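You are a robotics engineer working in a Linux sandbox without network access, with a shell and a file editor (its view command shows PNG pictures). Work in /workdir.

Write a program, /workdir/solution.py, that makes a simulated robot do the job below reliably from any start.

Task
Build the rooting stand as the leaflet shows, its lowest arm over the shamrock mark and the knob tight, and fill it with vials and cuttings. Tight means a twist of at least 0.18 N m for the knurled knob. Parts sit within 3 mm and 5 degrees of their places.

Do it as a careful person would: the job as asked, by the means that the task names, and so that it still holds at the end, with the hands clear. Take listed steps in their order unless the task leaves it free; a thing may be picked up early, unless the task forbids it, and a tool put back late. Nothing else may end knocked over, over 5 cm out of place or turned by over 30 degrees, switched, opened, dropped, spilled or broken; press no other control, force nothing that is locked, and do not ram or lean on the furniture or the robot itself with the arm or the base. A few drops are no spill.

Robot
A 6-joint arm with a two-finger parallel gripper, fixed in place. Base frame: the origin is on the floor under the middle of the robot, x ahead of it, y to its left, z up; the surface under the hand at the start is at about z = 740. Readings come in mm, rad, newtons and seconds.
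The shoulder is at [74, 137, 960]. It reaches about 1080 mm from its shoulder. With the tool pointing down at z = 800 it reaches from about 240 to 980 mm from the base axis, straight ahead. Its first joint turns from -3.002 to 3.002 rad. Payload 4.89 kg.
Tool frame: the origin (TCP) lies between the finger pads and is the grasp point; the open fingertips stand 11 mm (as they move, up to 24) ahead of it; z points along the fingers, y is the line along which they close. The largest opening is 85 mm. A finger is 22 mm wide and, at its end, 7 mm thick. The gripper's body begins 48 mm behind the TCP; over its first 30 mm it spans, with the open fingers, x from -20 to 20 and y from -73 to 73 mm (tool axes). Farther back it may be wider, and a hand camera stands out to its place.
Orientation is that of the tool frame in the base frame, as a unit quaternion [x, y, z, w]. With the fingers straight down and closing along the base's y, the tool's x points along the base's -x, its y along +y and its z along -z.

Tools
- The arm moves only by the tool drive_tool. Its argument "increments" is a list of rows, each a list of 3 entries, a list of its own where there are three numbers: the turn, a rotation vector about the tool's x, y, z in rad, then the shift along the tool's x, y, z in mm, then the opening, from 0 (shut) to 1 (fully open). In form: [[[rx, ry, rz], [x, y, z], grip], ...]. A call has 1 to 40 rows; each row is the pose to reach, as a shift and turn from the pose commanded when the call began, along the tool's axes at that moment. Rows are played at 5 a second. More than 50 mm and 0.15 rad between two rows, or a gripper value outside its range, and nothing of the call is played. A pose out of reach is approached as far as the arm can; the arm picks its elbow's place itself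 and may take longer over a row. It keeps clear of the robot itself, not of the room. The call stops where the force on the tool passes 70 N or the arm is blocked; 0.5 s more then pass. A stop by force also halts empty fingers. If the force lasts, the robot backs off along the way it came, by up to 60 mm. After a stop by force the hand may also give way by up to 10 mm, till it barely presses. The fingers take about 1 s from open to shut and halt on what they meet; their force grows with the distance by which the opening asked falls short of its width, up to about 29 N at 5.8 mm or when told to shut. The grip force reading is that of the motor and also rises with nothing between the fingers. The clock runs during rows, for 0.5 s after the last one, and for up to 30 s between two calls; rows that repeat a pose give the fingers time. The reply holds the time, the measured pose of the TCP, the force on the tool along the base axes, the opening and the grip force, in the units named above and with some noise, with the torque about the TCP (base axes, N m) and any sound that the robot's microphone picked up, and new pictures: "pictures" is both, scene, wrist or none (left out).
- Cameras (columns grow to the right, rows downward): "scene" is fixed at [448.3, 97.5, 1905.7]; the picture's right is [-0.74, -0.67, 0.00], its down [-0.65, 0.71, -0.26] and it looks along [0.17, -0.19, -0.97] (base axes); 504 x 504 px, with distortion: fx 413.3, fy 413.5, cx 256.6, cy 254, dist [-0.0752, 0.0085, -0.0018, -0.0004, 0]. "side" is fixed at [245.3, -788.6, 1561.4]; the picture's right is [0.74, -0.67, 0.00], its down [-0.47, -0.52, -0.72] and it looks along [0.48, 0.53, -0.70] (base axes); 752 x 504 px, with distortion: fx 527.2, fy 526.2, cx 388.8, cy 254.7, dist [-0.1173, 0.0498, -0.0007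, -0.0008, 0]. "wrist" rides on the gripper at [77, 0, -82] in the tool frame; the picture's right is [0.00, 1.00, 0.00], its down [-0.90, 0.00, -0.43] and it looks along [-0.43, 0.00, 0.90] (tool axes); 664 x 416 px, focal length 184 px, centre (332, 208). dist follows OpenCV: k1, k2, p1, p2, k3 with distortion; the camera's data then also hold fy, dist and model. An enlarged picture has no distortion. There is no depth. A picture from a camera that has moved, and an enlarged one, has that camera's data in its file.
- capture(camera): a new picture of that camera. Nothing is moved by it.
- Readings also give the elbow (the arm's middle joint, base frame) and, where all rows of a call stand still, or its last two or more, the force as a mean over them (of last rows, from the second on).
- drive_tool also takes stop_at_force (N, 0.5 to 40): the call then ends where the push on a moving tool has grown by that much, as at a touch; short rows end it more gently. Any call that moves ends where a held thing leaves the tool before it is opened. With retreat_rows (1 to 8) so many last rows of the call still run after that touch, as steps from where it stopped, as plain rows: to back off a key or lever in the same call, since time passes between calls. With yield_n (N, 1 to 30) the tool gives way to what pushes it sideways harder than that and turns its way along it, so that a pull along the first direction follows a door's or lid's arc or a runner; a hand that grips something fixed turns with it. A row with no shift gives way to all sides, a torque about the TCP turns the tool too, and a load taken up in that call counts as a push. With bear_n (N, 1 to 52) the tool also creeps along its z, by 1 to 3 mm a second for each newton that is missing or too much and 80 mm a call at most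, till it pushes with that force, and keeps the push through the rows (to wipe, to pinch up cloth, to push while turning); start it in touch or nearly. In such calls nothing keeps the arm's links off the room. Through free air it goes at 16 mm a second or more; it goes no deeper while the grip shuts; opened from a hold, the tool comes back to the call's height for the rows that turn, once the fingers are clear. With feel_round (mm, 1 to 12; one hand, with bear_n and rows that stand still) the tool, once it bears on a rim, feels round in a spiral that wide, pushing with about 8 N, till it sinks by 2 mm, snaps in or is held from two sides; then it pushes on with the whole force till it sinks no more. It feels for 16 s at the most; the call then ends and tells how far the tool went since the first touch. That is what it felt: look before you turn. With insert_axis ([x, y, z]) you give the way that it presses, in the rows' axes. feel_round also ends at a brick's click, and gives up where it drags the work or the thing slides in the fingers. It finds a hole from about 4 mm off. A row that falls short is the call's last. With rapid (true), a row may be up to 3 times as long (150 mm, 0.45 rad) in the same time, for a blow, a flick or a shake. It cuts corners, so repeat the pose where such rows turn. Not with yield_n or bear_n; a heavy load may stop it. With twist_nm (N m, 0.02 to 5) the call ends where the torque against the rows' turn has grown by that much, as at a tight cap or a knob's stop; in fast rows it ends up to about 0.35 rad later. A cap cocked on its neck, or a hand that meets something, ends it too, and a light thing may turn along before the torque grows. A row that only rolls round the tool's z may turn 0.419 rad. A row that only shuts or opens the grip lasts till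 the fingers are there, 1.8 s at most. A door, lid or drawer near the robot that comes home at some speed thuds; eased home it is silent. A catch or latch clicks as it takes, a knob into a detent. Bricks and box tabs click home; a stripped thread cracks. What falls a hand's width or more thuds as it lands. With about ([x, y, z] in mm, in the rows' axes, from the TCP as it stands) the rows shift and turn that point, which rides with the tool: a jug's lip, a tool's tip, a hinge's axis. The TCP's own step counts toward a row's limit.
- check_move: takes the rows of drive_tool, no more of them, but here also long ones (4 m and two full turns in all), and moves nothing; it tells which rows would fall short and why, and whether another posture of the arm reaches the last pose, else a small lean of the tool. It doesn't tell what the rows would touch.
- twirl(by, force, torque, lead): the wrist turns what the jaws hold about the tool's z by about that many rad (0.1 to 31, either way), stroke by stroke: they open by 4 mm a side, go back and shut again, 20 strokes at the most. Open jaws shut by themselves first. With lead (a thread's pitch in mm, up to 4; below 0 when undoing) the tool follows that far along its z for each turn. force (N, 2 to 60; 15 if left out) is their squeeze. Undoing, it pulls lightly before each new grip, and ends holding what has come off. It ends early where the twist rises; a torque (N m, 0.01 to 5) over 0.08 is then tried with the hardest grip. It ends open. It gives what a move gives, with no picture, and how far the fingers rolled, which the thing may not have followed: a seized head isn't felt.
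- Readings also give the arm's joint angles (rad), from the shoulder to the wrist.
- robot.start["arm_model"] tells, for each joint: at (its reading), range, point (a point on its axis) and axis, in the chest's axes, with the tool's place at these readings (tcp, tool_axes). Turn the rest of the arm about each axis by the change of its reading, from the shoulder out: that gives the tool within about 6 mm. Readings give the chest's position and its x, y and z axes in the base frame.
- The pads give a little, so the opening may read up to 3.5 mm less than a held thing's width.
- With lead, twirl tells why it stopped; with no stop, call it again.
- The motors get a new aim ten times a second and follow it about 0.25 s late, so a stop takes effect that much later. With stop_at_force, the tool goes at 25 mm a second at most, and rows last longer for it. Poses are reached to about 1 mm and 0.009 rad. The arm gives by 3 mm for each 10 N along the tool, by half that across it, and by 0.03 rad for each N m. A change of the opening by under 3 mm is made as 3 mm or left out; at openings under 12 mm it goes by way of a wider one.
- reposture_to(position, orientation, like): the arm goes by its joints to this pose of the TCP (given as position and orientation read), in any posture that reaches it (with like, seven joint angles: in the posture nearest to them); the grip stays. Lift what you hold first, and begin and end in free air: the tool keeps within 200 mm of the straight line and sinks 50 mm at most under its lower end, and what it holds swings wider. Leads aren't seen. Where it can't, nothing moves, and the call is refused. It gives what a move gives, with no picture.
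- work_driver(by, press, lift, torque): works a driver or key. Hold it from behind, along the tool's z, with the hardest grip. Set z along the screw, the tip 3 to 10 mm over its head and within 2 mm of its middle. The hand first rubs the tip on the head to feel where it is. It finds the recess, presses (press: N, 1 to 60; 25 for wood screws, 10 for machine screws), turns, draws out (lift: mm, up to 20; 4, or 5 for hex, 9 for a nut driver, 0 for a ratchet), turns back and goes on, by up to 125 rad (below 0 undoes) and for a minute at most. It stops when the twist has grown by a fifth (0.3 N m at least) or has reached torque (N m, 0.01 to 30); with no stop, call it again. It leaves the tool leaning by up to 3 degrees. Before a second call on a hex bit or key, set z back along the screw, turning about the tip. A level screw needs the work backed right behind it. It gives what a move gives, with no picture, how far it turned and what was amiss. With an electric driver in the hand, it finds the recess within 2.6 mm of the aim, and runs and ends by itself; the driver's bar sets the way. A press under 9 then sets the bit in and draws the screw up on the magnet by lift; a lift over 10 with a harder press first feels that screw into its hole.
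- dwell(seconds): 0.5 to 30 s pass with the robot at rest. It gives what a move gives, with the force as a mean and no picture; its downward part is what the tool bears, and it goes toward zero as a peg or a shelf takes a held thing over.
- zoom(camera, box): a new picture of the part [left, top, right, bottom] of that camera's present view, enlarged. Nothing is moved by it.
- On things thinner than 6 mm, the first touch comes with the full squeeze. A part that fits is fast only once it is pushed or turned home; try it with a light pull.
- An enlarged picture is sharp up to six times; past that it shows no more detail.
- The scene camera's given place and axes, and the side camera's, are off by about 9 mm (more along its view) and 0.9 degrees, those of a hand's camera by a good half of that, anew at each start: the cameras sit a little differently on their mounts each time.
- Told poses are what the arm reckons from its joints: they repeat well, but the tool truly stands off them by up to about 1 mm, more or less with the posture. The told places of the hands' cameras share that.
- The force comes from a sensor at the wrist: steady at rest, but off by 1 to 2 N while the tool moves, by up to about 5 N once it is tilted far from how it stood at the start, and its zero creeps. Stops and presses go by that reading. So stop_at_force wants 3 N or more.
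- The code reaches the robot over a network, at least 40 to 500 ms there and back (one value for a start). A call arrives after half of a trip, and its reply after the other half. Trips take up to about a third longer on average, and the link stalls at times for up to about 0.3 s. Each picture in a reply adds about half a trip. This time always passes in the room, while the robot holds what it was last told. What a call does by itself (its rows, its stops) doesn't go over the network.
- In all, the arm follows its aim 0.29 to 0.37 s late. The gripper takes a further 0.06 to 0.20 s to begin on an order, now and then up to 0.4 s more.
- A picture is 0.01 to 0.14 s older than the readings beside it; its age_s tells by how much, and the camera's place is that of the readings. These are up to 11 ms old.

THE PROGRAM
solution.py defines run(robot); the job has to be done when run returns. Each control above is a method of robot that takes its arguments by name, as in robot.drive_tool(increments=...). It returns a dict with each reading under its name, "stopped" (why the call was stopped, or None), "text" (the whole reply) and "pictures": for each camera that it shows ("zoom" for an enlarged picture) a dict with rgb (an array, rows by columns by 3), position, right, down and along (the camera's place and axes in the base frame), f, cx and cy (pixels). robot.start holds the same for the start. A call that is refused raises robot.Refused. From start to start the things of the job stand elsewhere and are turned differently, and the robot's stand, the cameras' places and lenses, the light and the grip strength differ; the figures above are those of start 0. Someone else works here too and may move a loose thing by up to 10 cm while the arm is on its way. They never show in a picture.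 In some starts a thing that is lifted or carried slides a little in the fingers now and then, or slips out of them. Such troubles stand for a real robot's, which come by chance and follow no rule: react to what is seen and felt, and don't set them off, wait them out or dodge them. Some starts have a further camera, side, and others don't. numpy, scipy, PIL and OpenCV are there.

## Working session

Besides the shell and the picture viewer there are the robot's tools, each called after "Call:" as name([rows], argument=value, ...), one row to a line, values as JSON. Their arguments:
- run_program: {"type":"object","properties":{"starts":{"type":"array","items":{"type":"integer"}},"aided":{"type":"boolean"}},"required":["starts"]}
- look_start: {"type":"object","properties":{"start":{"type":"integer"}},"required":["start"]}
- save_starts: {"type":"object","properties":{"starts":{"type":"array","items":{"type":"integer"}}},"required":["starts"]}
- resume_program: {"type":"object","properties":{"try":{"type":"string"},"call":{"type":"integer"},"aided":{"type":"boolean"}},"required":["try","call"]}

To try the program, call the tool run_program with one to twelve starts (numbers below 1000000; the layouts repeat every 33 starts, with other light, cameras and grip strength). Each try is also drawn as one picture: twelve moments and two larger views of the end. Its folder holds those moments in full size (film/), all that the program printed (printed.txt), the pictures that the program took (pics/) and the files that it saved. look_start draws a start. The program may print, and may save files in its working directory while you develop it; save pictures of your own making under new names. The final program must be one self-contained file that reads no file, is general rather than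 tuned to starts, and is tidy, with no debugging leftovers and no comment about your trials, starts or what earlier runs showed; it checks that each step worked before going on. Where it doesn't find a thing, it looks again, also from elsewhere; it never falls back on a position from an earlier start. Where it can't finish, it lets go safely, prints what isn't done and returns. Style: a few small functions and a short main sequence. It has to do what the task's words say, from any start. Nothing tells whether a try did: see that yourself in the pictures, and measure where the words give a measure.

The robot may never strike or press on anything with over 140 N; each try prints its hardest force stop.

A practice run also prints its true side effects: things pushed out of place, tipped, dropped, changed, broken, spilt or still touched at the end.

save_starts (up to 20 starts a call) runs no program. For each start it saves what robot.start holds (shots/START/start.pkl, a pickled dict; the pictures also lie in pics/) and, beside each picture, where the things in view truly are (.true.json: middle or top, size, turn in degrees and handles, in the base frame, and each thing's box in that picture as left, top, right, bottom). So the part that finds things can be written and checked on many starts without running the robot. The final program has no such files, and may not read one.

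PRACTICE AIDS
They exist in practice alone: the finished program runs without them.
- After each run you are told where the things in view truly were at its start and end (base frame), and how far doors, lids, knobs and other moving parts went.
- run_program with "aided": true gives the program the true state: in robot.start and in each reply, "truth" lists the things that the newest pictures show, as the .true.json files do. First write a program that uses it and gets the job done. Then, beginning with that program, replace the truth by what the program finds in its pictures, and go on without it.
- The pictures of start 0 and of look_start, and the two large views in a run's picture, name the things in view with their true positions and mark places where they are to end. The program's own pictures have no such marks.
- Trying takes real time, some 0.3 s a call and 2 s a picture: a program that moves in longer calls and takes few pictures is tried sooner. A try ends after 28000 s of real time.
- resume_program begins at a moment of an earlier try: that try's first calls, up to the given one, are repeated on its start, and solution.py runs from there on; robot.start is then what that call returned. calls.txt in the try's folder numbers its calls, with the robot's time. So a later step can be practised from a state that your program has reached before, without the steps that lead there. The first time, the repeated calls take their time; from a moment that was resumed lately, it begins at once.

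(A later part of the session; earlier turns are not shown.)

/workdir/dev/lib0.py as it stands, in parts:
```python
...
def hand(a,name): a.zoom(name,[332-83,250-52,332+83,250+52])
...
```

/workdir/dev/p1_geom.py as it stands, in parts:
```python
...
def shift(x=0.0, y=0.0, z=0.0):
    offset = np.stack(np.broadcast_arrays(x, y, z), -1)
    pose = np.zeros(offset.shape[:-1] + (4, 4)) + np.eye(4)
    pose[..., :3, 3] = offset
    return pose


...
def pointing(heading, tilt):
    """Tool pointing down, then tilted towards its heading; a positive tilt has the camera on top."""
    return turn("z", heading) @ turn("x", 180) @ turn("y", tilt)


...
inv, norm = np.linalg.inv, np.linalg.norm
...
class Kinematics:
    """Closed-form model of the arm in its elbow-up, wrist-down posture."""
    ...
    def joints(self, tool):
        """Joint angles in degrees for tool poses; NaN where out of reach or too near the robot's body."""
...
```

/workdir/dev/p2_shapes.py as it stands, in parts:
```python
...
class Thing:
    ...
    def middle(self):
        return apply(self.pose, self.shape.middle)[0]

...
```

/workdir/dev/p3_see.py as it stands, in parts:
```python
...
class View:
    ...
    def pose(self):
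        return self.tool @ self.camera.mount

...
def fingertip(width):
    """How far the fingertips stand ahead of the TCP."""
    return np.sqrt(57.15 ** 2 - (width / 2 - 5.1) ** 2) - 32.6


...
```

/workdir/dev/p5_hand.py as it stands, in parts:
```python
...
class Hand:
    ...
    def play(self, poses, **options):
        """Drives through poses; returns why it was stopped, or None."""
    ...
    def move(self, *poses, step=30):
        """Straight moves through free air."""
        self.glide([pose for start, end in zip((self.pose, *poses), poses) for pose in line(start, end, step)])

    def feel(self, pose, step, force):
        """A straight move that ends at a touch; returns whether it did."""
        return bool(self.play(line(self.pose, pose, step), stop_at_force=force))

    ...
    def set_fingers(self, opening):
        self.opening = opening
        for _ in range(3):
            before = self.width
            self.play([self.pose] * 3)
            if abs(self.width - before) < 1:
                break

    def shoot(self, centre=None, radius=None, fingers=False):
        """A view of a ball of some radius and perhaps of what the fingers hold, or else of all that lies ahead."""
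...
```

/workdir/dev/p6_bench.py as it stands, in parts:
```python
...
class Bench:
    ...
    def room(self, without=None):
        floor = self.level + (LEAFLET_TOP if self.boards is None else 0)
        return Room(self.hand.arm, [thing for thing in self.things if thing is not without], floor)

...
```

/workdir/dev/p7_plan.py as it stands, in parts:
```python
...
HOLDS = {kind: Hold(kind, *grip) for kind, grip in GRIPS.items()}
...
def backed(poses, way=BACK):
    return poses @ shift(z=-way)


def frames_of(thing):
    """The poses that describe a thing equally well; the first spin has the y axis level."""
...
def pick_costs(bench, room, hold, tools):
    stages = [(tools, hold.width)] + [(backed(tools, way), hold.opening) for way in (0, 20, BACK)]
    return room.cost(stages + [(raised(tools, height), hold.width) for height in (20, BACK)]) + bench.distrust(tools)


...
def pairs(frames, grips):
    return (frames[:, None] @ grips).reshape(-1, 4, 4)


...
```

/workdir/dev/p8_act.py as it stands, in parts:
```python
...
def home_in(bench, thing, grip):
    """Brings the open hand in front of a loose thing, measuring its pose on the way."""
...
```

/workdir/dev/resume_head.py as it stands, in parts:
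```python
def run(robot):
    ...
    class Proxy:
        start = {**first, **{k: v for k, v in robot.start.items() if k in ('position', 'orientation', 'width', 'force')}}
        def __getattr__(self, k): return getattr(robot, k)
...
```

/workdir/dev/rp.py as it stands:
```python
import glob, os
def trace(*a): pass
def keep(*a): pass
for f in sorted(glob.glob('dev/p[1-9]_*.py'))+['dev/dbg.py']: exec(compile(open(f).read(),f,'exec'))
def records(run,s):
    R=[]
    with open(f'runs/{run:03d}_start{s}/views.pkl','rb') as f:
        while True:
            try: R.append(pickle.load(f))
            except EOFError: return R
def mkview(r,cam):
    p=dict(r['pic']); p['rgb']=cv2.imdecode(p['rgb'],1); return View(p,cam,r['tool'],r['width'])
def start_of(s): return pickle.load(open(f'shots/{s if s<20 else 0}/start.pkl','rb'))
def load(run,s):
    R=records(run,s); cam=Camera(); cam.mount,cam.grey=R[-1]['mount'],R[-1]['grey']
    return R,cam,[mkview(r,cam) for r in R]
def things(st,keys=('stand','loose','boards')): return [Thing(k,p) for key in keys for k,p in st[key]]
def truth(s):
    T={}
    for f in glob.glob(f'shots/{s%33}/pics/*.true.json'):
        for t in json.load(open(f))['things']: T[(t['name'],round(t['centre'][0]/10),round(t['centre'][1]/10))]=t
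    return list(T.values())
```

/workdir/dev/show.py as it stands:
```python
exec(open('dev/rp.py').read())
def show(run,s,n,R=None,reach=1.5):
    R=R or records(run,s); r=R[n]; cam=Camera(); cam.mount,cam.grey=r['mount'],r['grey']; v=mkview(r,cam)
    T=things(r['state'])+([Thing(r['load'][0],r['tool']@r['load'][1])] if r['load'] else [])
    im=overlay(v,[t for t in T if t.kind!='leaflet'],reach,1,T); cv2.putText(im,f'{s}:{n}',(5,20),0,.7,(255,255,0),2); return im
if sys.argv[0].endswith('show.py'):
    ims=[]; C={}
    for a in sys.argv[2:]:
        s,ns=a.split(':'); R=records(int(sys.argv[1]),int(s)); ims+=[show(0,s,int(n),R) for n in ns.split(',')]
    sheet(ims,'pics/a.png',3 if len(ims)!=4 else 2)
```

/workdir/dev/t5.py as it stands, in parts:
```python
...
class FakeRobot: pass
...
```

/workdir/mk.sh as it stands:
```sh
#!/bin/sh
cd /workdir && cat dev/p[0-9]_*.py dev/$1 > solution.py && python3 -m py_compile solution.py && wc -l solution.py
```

View /workdir/pics/a.png

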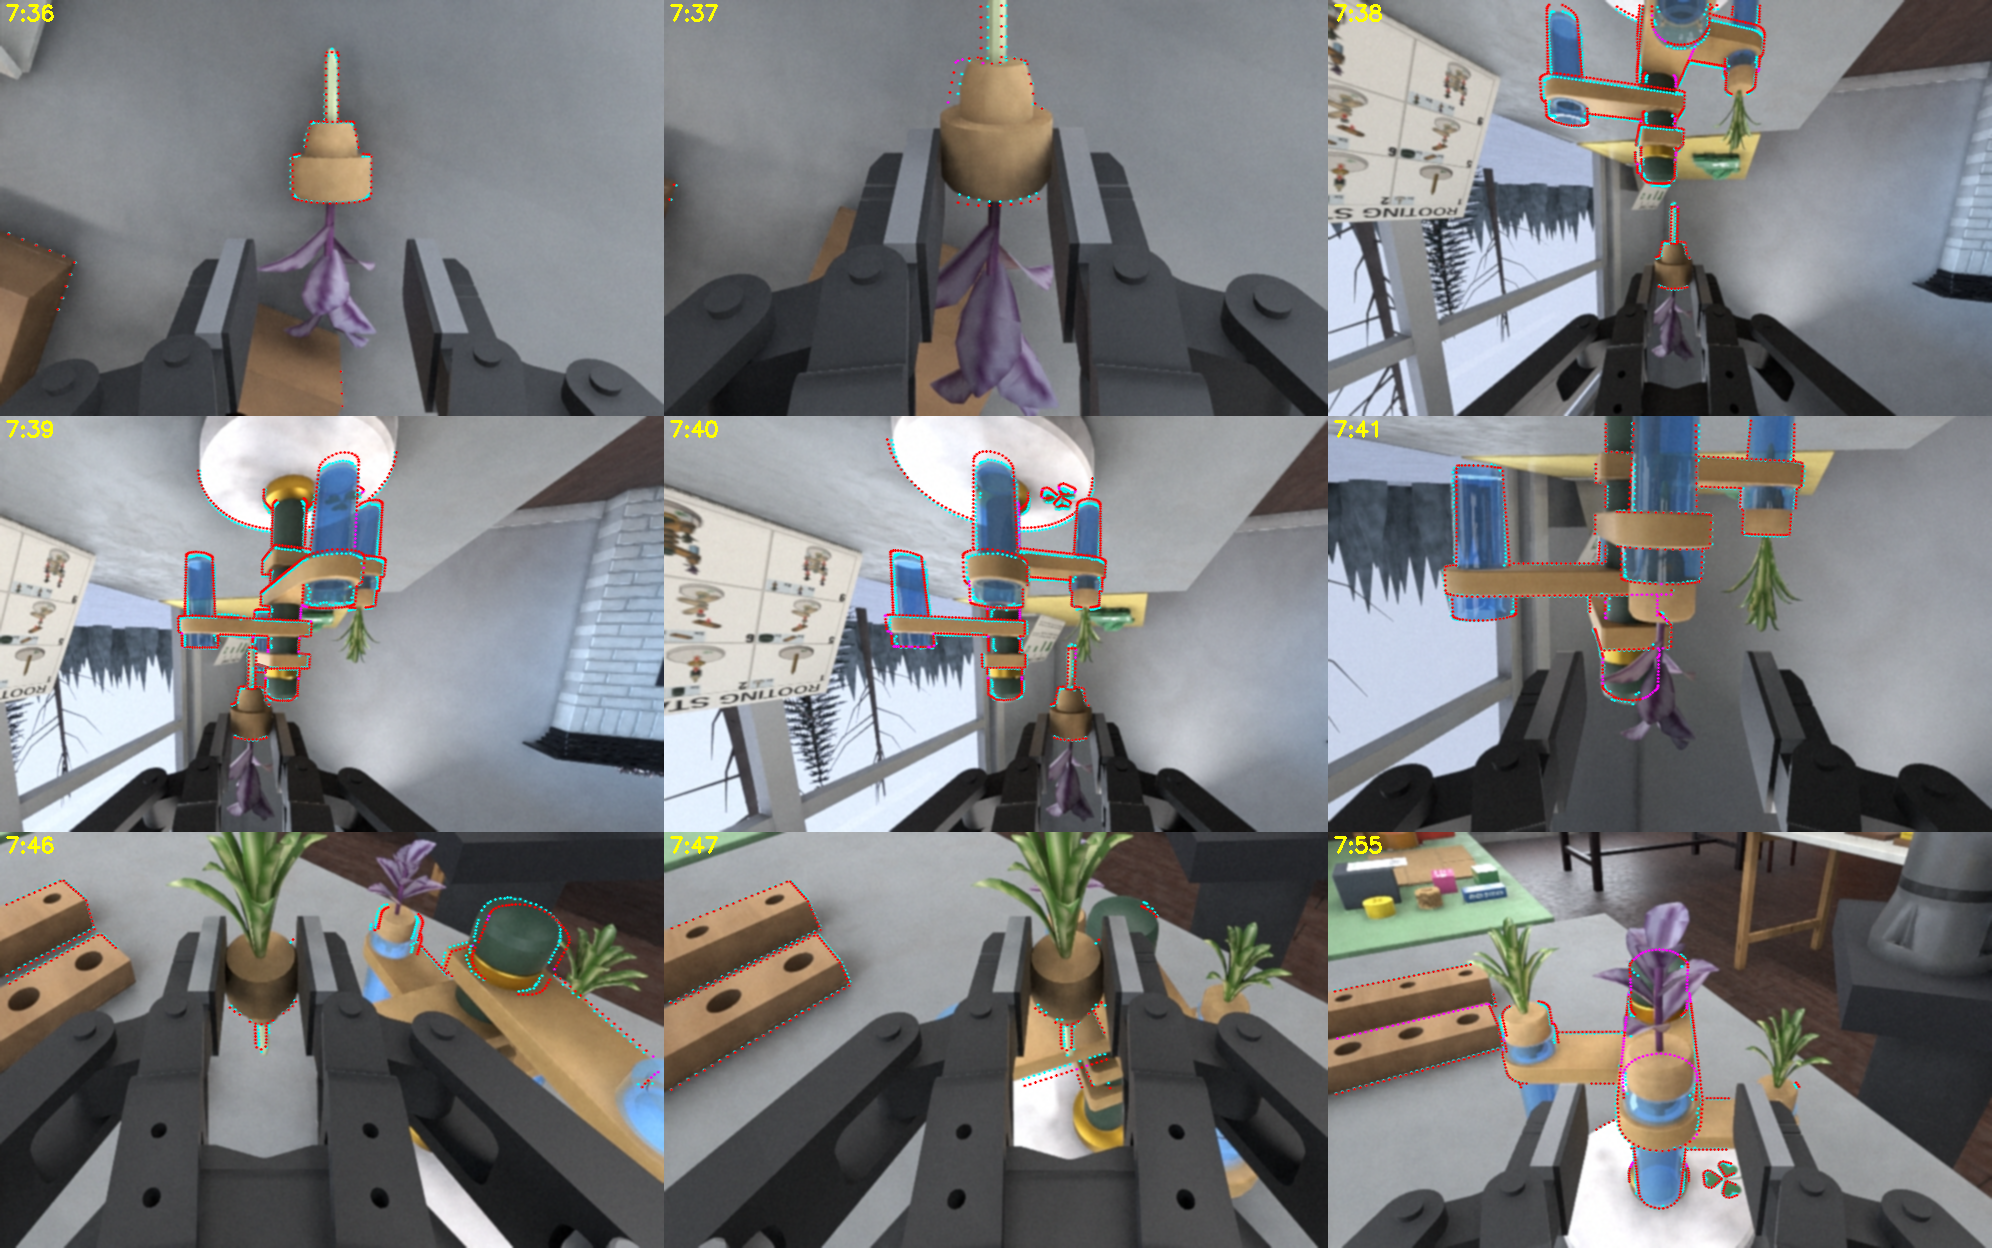

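```bash
cd /workdir && grep -n " 1100.4 \| 1097.6 \| 1119.3 \| 1125.9 " runs/016_start7/calls.txt; grep "play 2[0-9] 5 " runs/016_start7/trace.txt | cut -c1-260; printf 'def run(robot):\n    robot.dwell(seconds=0.5)\n' > solution.py
```

```text
408:408 1097.6 s drive_tool
409:409 1100.4 s drive_tool
418:418 1119.3 s drive_tool
419:419 1125.9 s drive_tool
 391   play 26 5 [230.60 420.90 862.30] miss [-0.61, -0.79, -1.11] [0.08, -0.04, 0.01] F [1.1, 2.2, 0.3] T [-0.14 0.10 -0.25] w 22.70 1.90 t 1070.50 stopped in row 26: the force on the tool changed by as much as was asked; the commanded pose now lies on the ro
 465   play 27 5 [341.00 342.70 887.10] miss [-1.33, 0.15, -1.23] [-0.02, 0.38, 0.08] F [1.1, -1.1, 1.5] T [-0.08 -0.01 0.11] w 22.70 0.90 t 1125.90 stopped in row 27: the force on the tool changed by as much as was asked; the commanded pose now lies on the ro
 520   play 27 5 [382.70 469.10 913.20] miss [1.53, -0.39, -0.18] [0.08, 0.15, 0.1] F [2.3, 2.0, -0.2] T [-0.06 0.07 -0.31] w 23.20 2.20 t 1172.30 stopped in row 27: the force on the tool changed by as much as was asked; the commanded pose now lies on the row'
 584   play 27 5 [284.00 518.10 941.00] miss [1.4, 0.08, -0.14] [-0.16, -0.11, 0.13] F [1.8, 2.7, 1.1] T [0.05 0.08 -0.33] w 22.70 2.60 t 1228.70 stopped in row 27: the force on the tool changed by as much as was asked; the commanded pose now lies on the row's
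```

Call:
resume_program(try="016_start7", call=409)

```text
start 7: the program ran to its end; ended at 1097 s after 1 calls; force stops 0; side effects: none; picture: runs/017_start7/film.png
truly, at the start (base frame, mm): marble foot middle [310.0, 432.0, 838.0], turned -74.0 degrees; foot collar middle [473.0, 651.0, 746.0], turned 151.0 degrees; long sleeve middle [73.0, 591.0, 760.0], turned 179.0 degrees; oak arm middle [40.0, 729.0, 746.0], turned 137.0 degrees; spacer ring middle [528.0, 612.0, 748.0], turned -177.0 degrees; oak arm middle [213.0, 684.0, 746.0], turned -8.0 degrees; spacer ring middle [333.0, 882.0, 748.0], turned 75.0 degrees; oak arm middle [371.0, 786.0, 746.0], turned -61.0 degrees; spacer ring middle [327.0, 650.0, 748.0], turned -101.0 degrees; oak arm middle [189.0, 926.0, 746.0], turned -92.0 degrees; top washer middle [385.0, 570.0, 744.0], turned -106.0 degrees; blue vial middle [481.0, 487.0, 776.0], turned -49.0 degrees; spider plantlet middle [890.0, 257.0, 753.0], turned -126.0 degrees; blue vial middle [473.0, 210.0, 776.0], turned -106.0 degrees; purple cutting middle [484.0, 408.0, 757.0], turned 160.0 degrees; blue vial middle [548.0, 501.0, 776.0], turned 149.0 degrees
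truly, at the end (base frame, mm): marble foot middle [310.0, 432.0, 838.0], turned -74.0 degrees; foot collar middle [310.0, 433.0, 772.0], turned -88.0 degrees; long sleeve middle [311.0, 433.0, 798.0], turned 154.0 degrees; oak arm middle [321.0, 397.0, 852.0], turned -74.0 degrees; spacer ring middle [310.0, 432.0, 894.0], turned -166.0 degrees; oak arm middle [274.0, 422.0, 824.0], turned -164.0 degrees; oak arm middle [346.0, 443.0, 880.0], turned 16.0 degrees; spacer ring middle [311.0, 433.0, 866.0], turned 10.0 degrees; oak arm middle [300.0, 468.0, 908.0], turned 106.0 degrees; top washer middle [311.0, 433.0, 918.0], turned 163.0 degrees; blue vial middle [238.0, 411.0, 806.0], turned -104.0 degrees; spider plantlet middle [890.0, 257.0, 753.0], turned -126.0 degrees; blue vial middle [383.0, 454.0, 862.0], turned -96.0 degrees; purple cutting middle [483.0, 408.0, 757.0], turned 161.0 degrees; blue vial middle [289.0, 503.0, 890.0], turned 154.0 degrees; spider plantlet middle [553.0, 434.0, 753.0], turned 112.0 degrees
```

```bash
cd /workdir && ls runs/017_start7 runs/017_start7/film; diff <(sed -n 280,410p runs/016_start7/calls.txt | cut -d' ' -f1,2,4-) <(sed -n 280,410p runs/017_start7/calls.txt| cut -d' ' -f1,2,4-) | head -5; paste <(sed -n '284,288p;370,410p' runs/016_start7/calls.txt) <(sed -n '284,288p;370,410p' runs/017_start7/calls.txt) | awk 'NR%3==0'; awk '/STEP 15 spider 0/,/STEP 16/' runs/016_start7/trace.txt | grep play | cut -c1-200
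```

```text
runs/017_start7:
calls.txt
film
film.png
printed.txt
solution.py

runs/017_start7/film:
00_783s.png
01_831s.png
02_831s.png
03_877s.png
04_923s.png
05_923s.png
06_974s.png
07_974s.png
08_1026s.png
09_1080s.png
10_1080s.png
11_1097s.png
25,94c25,94
< 304 875.5 drive_tool
< 305 877.4 drive_tool
< 306 879.0 drive_tool
< 307 881.4 drive_tool
286 833.6 s drive_tool	286 833.6 s drive_tool
370 1014.4 s drive_tool	370 1014.3 s drive_tool
373 1020.2 s drive_tool	373 1020.1 s drive_tool
376 1029.5 s drive_tool	376 1029.4 s drive_tool
379 1032.5 s zoom	379 1032.5 s zoom
382 1039.8 s drive_tool	382 1039.5 s drive_tool
385 1045.9 s drive_tool	385 1045.6 s drive_tool
388 1054.9 s drive_tool	388 1053.6 s drive_tool
391 1058.1 s zoom	391 1056.8 s zoom
394 1064.0 s drive_tool	394 1062.8 s drive_tool
397 1074.1 s drive_tool	397 1072.5 s drive_tool
400 1085.1 s drive_tool	400 1080.1 s drive_tool
403 1088.2 s zoom	403 1083.5 s zoom
406 1095.2 s drive_tool	406 1089.8 s drive_tool
409 1100.4 s drive_tool	409 1095.7 s drive_tool
 332   play 21 [504.70 292.60 1032.60] miss [0.72, 0.04, -0.18] [0.12, 0.0, -0.12] F [0.1, 1.0, 0.1] T [-0.14 0.02 -0.03] w 40.00 0.00 t 1026.00  
 334   play 12 [543.80 208.70 889.70] miss [-0.12, 0.53, 0.12] [-0.2, 0.06, 0.22] F [0.5, 1.1, 0.1] T [-0.13 0.06 -0.05] w 40.00 0.10 t 1029.50  
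 336   play 6 [544.30 206.90 810.10] miss [0.21, 0.28, -0.21] [-0.15, -0.05, -0.09] F [0.9, 0.6, 0.5] T [-0.07 0.14 -0.05] w 40.00 0.00 t 1032.20  
 338   play 3 [548.50 204.50 797.80] miss [0.04, -0.28, -0.04] [-0.05, -0.09, -0.08] F [0.4, 0.9, 0.1] T [-0.13 0.06 -0.04] w 40.00 0.00 t 1034.40  
 340   play 8 5 [554.20 194.90 769.70] miss [-0.49, -0.52, 0.19] [0.14, 0.33, 0.02] F [0.0, 0.8, 0.3] T [-0.09 0.01 -0.01] w 40.00 0.00 t 1037.00  
 342   play 3 [554.10 194.90 769.90] miss [0.02, 0.09, -0.2] [-0.0, 0.0, -0.0] F [0.3, 0.6, -0.1] T [-0.09 0.04 -0.02] w 24.10 4.40 t 1039.80 stopped in row 3: the held thing left the tool; the comman
 344   play 3 [554.20 194.90 770.00] miss [0.09, -0.08, -0.07] [-0.0, 0.0, -0.0] F [0.6, 1.1, 0.0] T [-0.14 0.07 -0.04] w 22.70 1.80 t 1041.30  
 346   play 3 [554.20 194.90 770.00] miss [0.0, -0.0, 0.0] [-0.0, 0.0, -0.0] F [0.3, 0.9, 0.2] T [-0.12 0.05 -0.02] w 22.70 1.80 t 1042.90  
 349   play 10 12 [554.30 194.90 815.40] miss [0.21, -0.07, -0.35] [0.0, -0.0, 0.0] F [0.5, 0.9, -0.6] T [-0.14 0.04 -0.06] w 22.70 2.00 t 1045.90  
 356   play 23 [310.80 389.60 996.60] miss [0.58, 0.09, 0.28] [-0.32, 0.03, 0.1] F [1.5, 1.1, -0.3] T [-0.11 0.13 -0.22] w 22.70 1.60 t 1052.10  
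 360   play 9 [231.50 421.80 1018.10] miss [0.43, 0.24, 0.19] [0.09, -0.18, -0.28] F [1.8, 1.9, -0.4] T [-0.13 0.10 -0.32] w 22.70 2.00 t 1054.90  
 363   play 7 [184.30 411.00 924.30] miss [-0.22, 0.21, -0.01] [0.05, -0.08, 0.04] F [1.8, 2.1, 0.0] T [-0.15 0.14 -0.32] w 22.70 1.90 t 1057.80  
 367   play 7 [258.70 461.60 975.10] miss [-0.31, 0.19, -0.07] [0.05, -0.08, 0.04] F [0.5, 2.3, -0.5] T [-0.20 0.01 -0.22] w 22.70 1.60 t 1060.70  
 372   play 6 [231.90 421.10 918.90] miss [-0.06, 0.38, -0.19] [-0.03, 0.21, 0.13] F [1.0, 2.7, 0.0] T [-0.17 0.10 -0.29] w 22.70 1.60 t 1064.00  
 391   play 26 5 [230.60 420.90 862.30] miss [-0.61, -0.79, -1.11] [0.08, -0.04, 0.01] F [1.1, 2.2, 0.3] T [-0.14 0.10 -0.25] w 22.70 1.90 t 1070.50 stopped in row 26: the force on the tool changed by
 402   play 3 [231.70 420.80 862.60] miss [-0.58, 0.86, 0.49] [0.0, -0.0, 0.0] F [1.7, 2.0, -0.4] T [-0.17 0.10 -0.31] w 44.80 0.10 t 1072.40  
 403   play 3 [231.70 420.70 862.60] miss [-0.04, -0.06, 0.07] [0.0, -0.0, 0.0] F [1.6, 1.9, -0.3] T [-0.16 0.10 -0.30] w 44.80 0.10 t 1074.10  
 404   play 7 [208.60 453.10 883.30] miss [-0.0, -0.64, 0.15] [0.0, 0.0, 0.0] F [1.5, 2.2, -1.2] T [-0.25 0.02 -0.31] w 44.80 0.20 t 1076.50  
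```

```bash
cd /workdir && sed -i "s/'width', 'force')/'width', 'force', 'finger_force')/" dev/resume_head.py && cat dev/resume_head.py > dev/main_exp.py && cat >> dev/main_exp.py <<'E'
    for (x, y), h, ws in (((890, 257), 2, (21, 17)), ((484, 408), 32, (34, 28, 22)), ((557, 191), 32, (34, 28, 22)), ((850, 403), 2, (19.5,))):
        thing = min(bench.loose, key=lambda t: norm(t.middle[:2] - (x, y)))
        grips = np.array([shift(z=h) @ pointing(0, t) @ shift(z=7 - fingertip(26)) for t in (90, -90)])
        frames = frames_of(thing); c = pick_costs(bench, bench.room(without=thing), HOLDS[thing.kind], pairs(frames, grips)).reshape(-1, 2) + 3 * (1 + pairs(frames, grips)[:, 2, 2]).reshape(-1, 2)
        i, j = np.unravel_index(c.argmin(), c.shape); thing.pose, grip = frames[i], grips[j]
        hand.opening = 55; home_in(bench, thing, grip); tool = thing.pose @ grip
        hand.move(backed(tool, 30)); hand.feel(tool, 4, 5)
        for w in ws:
            hand.set_fingers(w); hand.play([hand.pose] * 3)
            print(thing.kind, (x, y), h, 'asked', w, hand.width, hand.squeeze, hand.force, round(c.min(), 1))
        hand.shoot(hand.pose[:3, 3], 30, True)
        hand.set_fingers(55); hand.move(backed(hand.pose), step=10)
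E
./mk.sh main_exp.py
```

```text
1455 solution.py
```

Call:
resume_program(try="013_start7", call=285)

```text
start 7: the program crashed; ended at 957 s after 69 calls; force stops 0; side effects: rs cutting0 broken; picture: runs/018_start7/film.png
truly, at the start (base frame, mm): marble foot middle [310.0, 432.0, 838.0], turned -74.0 degrees; foot collar middle [473.0, 651.0, 746.0], turned 151.0 degrees; long sleeve middle [73.0, 591.0, 760.0], turned 179.0 degrees; oak arm middle [40.0, 729.0, 746.0], turned 137.0 degrees; spacer ring middle [528.0, 612.0, 748.0], turned -177.0 degrees; oak arm middle [213.0, 684.0, 746.0], turned -8.0 degrees; spacer ring middle [333.0, 882.0, 748.0], turned 75.0 degrees; oak arm middle [371.0, 786.0, 746.0], turned -61.0 degrees; spacer ring middle [327.0, 650.0, 748.0], turned -101.0 degrees; oak arm middle [189.0, 926.0, 746.0], turned -92.0 degrees; top washer middle [385.0, 570.0, 744.0], turned -106.0 degrees; blue vial middle [481.0, 487.0, 776.0], turned -49.0 degrees; spider plantlet middle [890.0, 257.0, 753.0], turned -126.0 degrees; blue vial middle [473.0, 210.0, 776.0], turned -106.0 degrees; purple cutting middle [484.0, 408.0, 757.0], turned 160.0 degrees; blue vial middle [548.0, 501.0, 776.0], turned 149.0 degrees
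truly, at the end (base frame, mm): marble foot middle [310.0, 432.0, 838.0], turned -74.0 degrees; foot collar middle [310.0, 433.0, 772.0], turned -88.0 degrees; long sleeve middle [311.0, 433.0, 798.0], turned 154.0 degrees; oak arm middle [321.0, 397.0, 852.0], turned -74.0 degrees; spacer ring middle [310.0, 432.0, 894.0], turned -166.0 degrees; oak arm middle [274.0, 422.0, 824.0], turned -164.0 degrees; oak arm middle [346.0, 443.0, 880.0], turned 16.0 degrees; spacer ring middle [311.0, 433.0, 866.0], turned 10.0 degrees; oak arm middle [300.0, 468.0, 908.0], turned 106.0 degrees; top washer middle [311.0, 433.0, 918.0], turned 163.0 degrees; blue vial middle [481.0, 487.0, 776.0], turned -49.0 degrees; spider plantlet middle [891.0, 256.0, 753.0], turned -127.0 degrees; blue vial middle [473.0, 210.0, 776.0], turned -106.0 degrees; purple cutting middle [481.0, 413.0, 757.0], turned 153.0 degrees; blue vial middle [548.0, 501.0, 776.0], turned 149.0 degrees; spider plantlet middle [549.0, 200.0, 757.0], turned -159.0 degrees
spider (890, 257) 2 asked 21 22.1 2.6 [0.  0.6 0.5] 0.0
spider (890, 257) 2 asked 17 19.6 8.2 [0.  0.5 1.2] 0.0
purple (484, 408) 32 asked 34 34.4 0.0 [0.3 0.4 0.5] 0.0
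purple (484, 408) 32 asked 28 27.7 0.0 [0.7 0.3 0.6] 0.0
purple (484, 408) 32 asked 22 22.4 1.3 [-0.3  0.6  3.1] 0.0
spider (557, 191) 32 asked 34 33.9 0.1 [0.  0.  0.9] 0.0
spider (557, 191) 32 asked 28 28.0 0.0 [-0.1  0.1  0.8] 0.0
spider (557, 191) 32 asked 22 22.4 2.0 [0.  0.1 1.1] 0.0
purple (850, 403) 2 asked 19.5 21.6 6.4 [0.2 1.5 0.4] 0.3
Traceback (most recent call last):
  File "solution.py", line 1455, in run
    hand.set_fingers(55); hand.move(backed(hand.pose), step=10)
                          ~~~~~~~~~^^^^^^^^^^^^^^^^^^^^^^^^^^^^
  File "solution.py", line 759, in move
    self.glide([pose for start, end in zip((self.pose, *poses), poses) for pose in line(start, end, step)])
    ~~~~~~~~~~^^^^^^^^^^^^^^^^^^^^^^^^^^^^^^^^^^^^^^^^^^^^^^^^^^^^^^^^^^^^^^^^^^^^^^^^^^^^^^^^^^^^^^^^^^^^^
  File "solution.py", line 755, in glide
    raise Blocked("the way was blocked")
<run_path>.Blocked: the way was blocked
```

```bash
cd /workdir && grep "play\|view" runs/018_start7/trace.txt | tail -9 | cut -c1-260; grep view runs/018_start7/trace.txt | wc -l; python3 dev/show.py 18 7:2,5,8,11,4,7
```

```text
 180   play 4 [853.50 428.50 797.10] miss [0.9, 0.85, 0.05] [0.11, -0.11, -0.19] F [1.1, 0.3, 0.1] T [-0.03 0.16 -0.04] w 55.20 0.00 t 940.80  
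 181   play 8 5 [856.90 423.40 768.30] miss [-1.68, -0.76, -0.66] [-0.01, 0.45, 0.37] F [0.1, 1.0, 0.5] T [-0.12 0.02 -0.01] w 54.90 0.10 t 943.40  
 183   play 3 [856.80 423.50 768.40] miss [-0.03, 0.12, -0.12] [0.1, 0.05, -0.09] F [-0.2, 1.2, 0.2] T [-0.16 -0.02 0.01] w 21.60 6.30 t 946.20  
 185   play 3 [856.80 423.50 768.40] miss [-0.0, -0.0, -0.0] [0.0, 0.0, 0.0] F [0.0, 1.2, 0.8] T [-0.15 -0.01 0.00] w 21.60 6.20 t 947.80  
 186   play 3 [856.80 423.50 768.40] miss [-0.0, -0.0, -0.0] [0.0, 0.0, 0.0] F [0.2, 1.5, 0.4] T [-0.19 0.03 -0.01] w 21.60 6.40 t 949.40  
 187 view 11
 189   play 3 [856.80 423.50 768.40] miss [-0.0, -0.0, -0.0] [0.0, 0.0, 0.0] F [0.0, 1.2, 0.8] T [-0.14 0.00 0.00] w 54.90 0.10 t 952.00  
 190   play 3 [856.80 423.50 768.40] miss [-0.0, -0.0, -0.0] [0.0, 0.0, 0.0] F [0.1, 1.1, 0.5] T [-0.14 0.01 0.00] w 54.90 0.10 t 953.60  
 191   play 7 [855.00 426.70 785.70] miss [1.49, 0.76, 27.39] [-0.09, -0.47, 0.02] F [0.2, 0.6, 0.2] T [-0.08 0.02 -0.02] w 54.90 0.10 t 955.20  
12
```

View /workdir/pics/a.png

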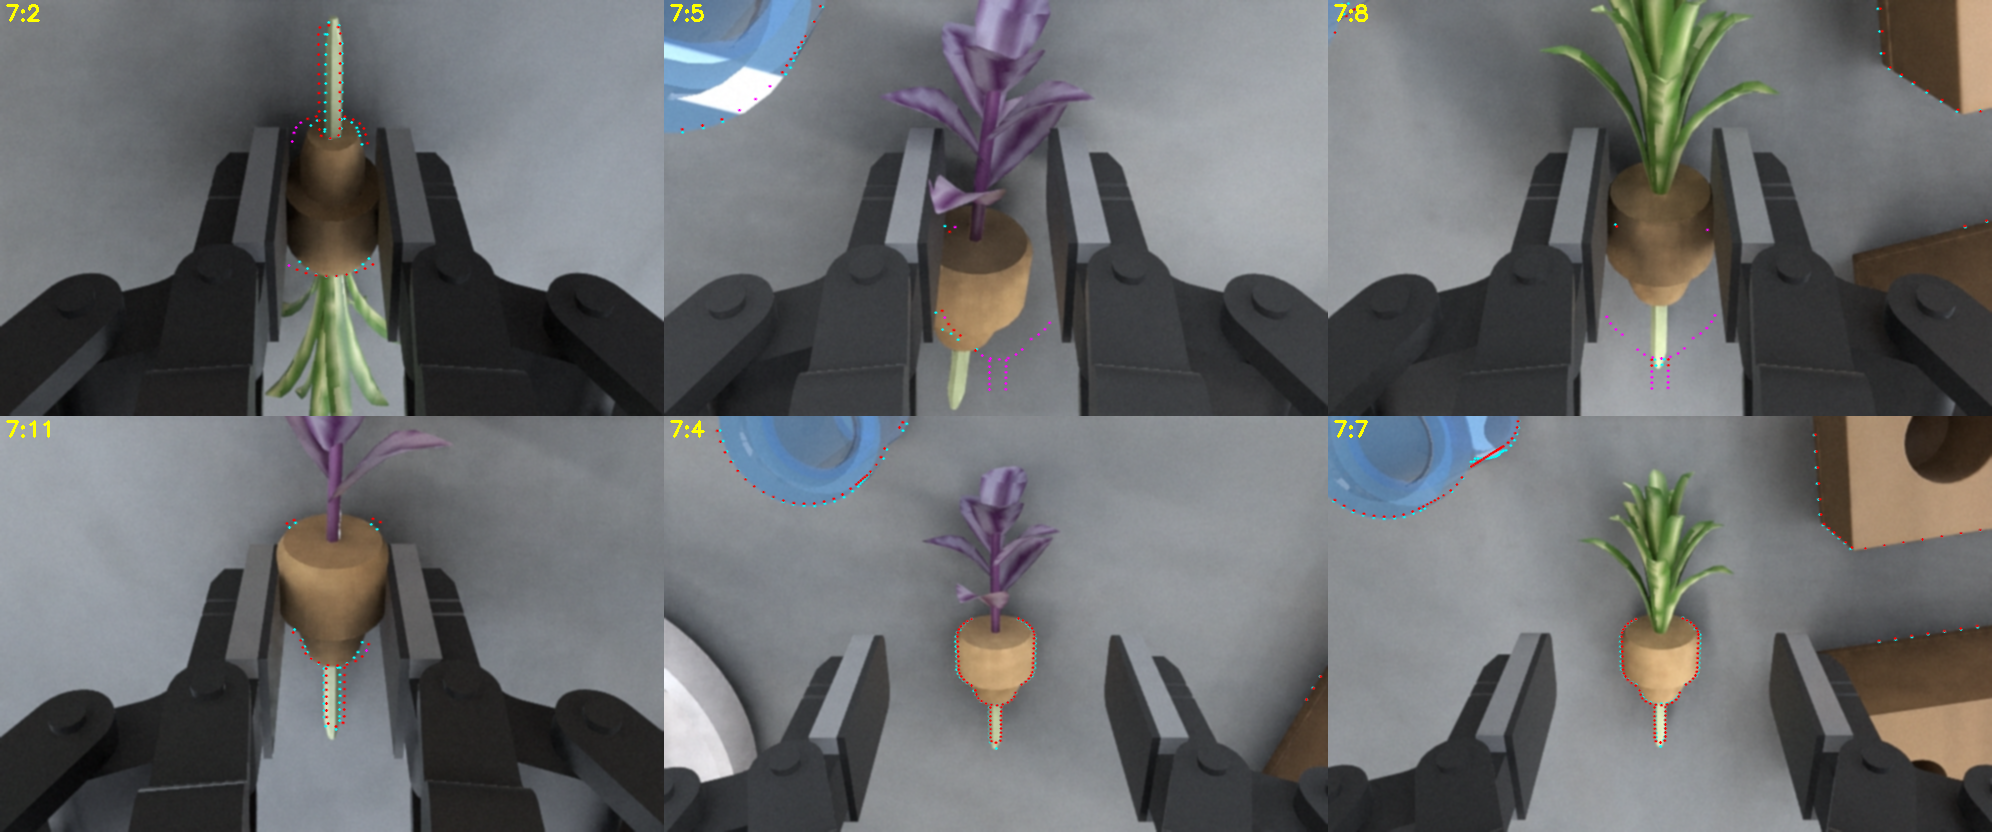

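```bash
cd /workdir && tail -5 runs/018_start7/calls.txt; cat > dev/t10.py <<'E'
exec(open('dev/t5.py').read())
R=records(18,7); rb=FakeRobot(); rb.start=start_of(7); K=Kinematics(rb.start); T=R[11]['tool']
print(T.round(2)); print(K.joints(np.array([backed(T,w) for w in (0,10,20,30,45)])).round(1))
E
python3 dev/t10.py; grep -h "play" runs/01[346]_start*/trace.txt | grep -v stopped | awk '{gsub(/[][,]/," "); for(i=1;i<=NF;i++) if($i=="miss"){m=sqrt($(i+1)^2+$(i+2)^2+$(i+3)^2); if(m>2.2) print}}' | cut -c1-170
```

```text
350 949.7 s zoom
351 952.0 s drive_tool
352 953.6 s drive_tool
353 955.2 s drive_tool
354 956.5 s drive_tool
[[-3.700e-01 -9.300e-01  3.000e-02  8.568e+02]
 [-9.000e-01  3.500e-01 -2.400e-01  4.235e+02]
 [ 2.100e-01 -1.200e-01 -9.700e-01  7.684e+02]
 [ 0.000e+00  0.000e+00  0.000e+00  1.000e+00]]
[[nan nan nan nan nan nan]
 [nan nan nan nan nan nan]
 [nan nan nan nan nan nan]
 [nan nan nan nan nan nan]
 [nan nan nan nan nan nan]]
  33   play 22  374.70 -79.20 1045.40  miss  2.71  -0.29  -2.56   -0.05  -0.26  0.2  F  -0.9  3.1  1.7  T  -0.45 -0.07 -0.22  w 85.20 t 53.90  
 164   play 20  548.60 418.80 879.80  miss  0.74  1.81  -1.34   -0.12  -0.12  -0.06  F  -1.2  3.5  1.2  T  -0.47 -0.17 -0.08  w 50.00 t 189.00  
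 176   play 22  442.80 -28.20 996.60  miss  1.93  0.28  1.11   -0.24  -0.01  0.33  F  0.5  1.3  -2.0  T  -0.11 0.19 0.17  w 35.20 t 205.30  
 211   play 21  578.80 -3.40 933.80  miss  -0.45  -0.15  2.31   -0.12  -0.33  -0.02  F  0.5  0.6  -1.6  T  -0.10 0.17 0.05  w 27.20 t 248.60  
 235   play 21  609.30 529.00 880.00  miss  1.4  -1.54  -1.23   -0.01  -0.18  0.3  F  2.3  -3.8  0.6  T  0.47 0.26 -0.26  w 49.60 t 275.20  
 248   play 20  456.80 13.00 1018.90  miss  2.14  -0.24  1.46   -0.34  0.0  0.12  F  -0.9  2.6  -0.8  T  -0.30 -0.11 0.13  w 35.20 t 291.00  
 106   play 19  369.30 604.00 914.30  miss  -0.48  0.04  -2.16   -0.0  -0.36  0.08  F  0.0  -0.8  0.6  T  0.09 -0.05 -0.07  w 58.50 t 119.50  
 156   play 16  331.60 382.90 1011.90  miss  -2.02  -0.91  0.56   -0.17  0.24  0.06  F  1.3  0.0  1.7  T  -0.04 -0.12 0.00  w 27.20 t 190.20  
 278   play 7  340.80 459.70 887.60  miss  -1.34  0.32  2.34   0.0  -0.0  -0.0  F  1.2  1.1  0.5  T  -0.10 0.08 -0.04  w 42.30 t 325.60  
 361   play 9 7  310.90 442.20 885.00  miss  1.67  0.01  -1.91   0.12  -0.18  -0.35  F  1.0  1.0  3.7  T  -0.14 0.10 -0.11  w 27.20 t 415.60  
 489   play 21  335.80 630.20 942.30  miss  1.48  0.08  1.73   -0.11  0.08  0.1  F  0.1  1.0  0.1  T  -0.15 0.04 -0.04  w 35.30 t 536.80  
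 503   play 8  309.20 437.50 968.00  miss  -0.2  0.06  -6.6   0.34  -0.09  -0.05  F  -4.5  1.3  16.8  T  -0.27 0.10 -0.03  w 35.30 t 546.90  
 508   play 6  352.10 451.80 976.90  miss  -0.11  -0.19  6.67   -0.31  -0.03  -0.19  F  0.6  0.8  0.6  T  -0.12 0.07 0.00  w 35.30 t 549.20  
```

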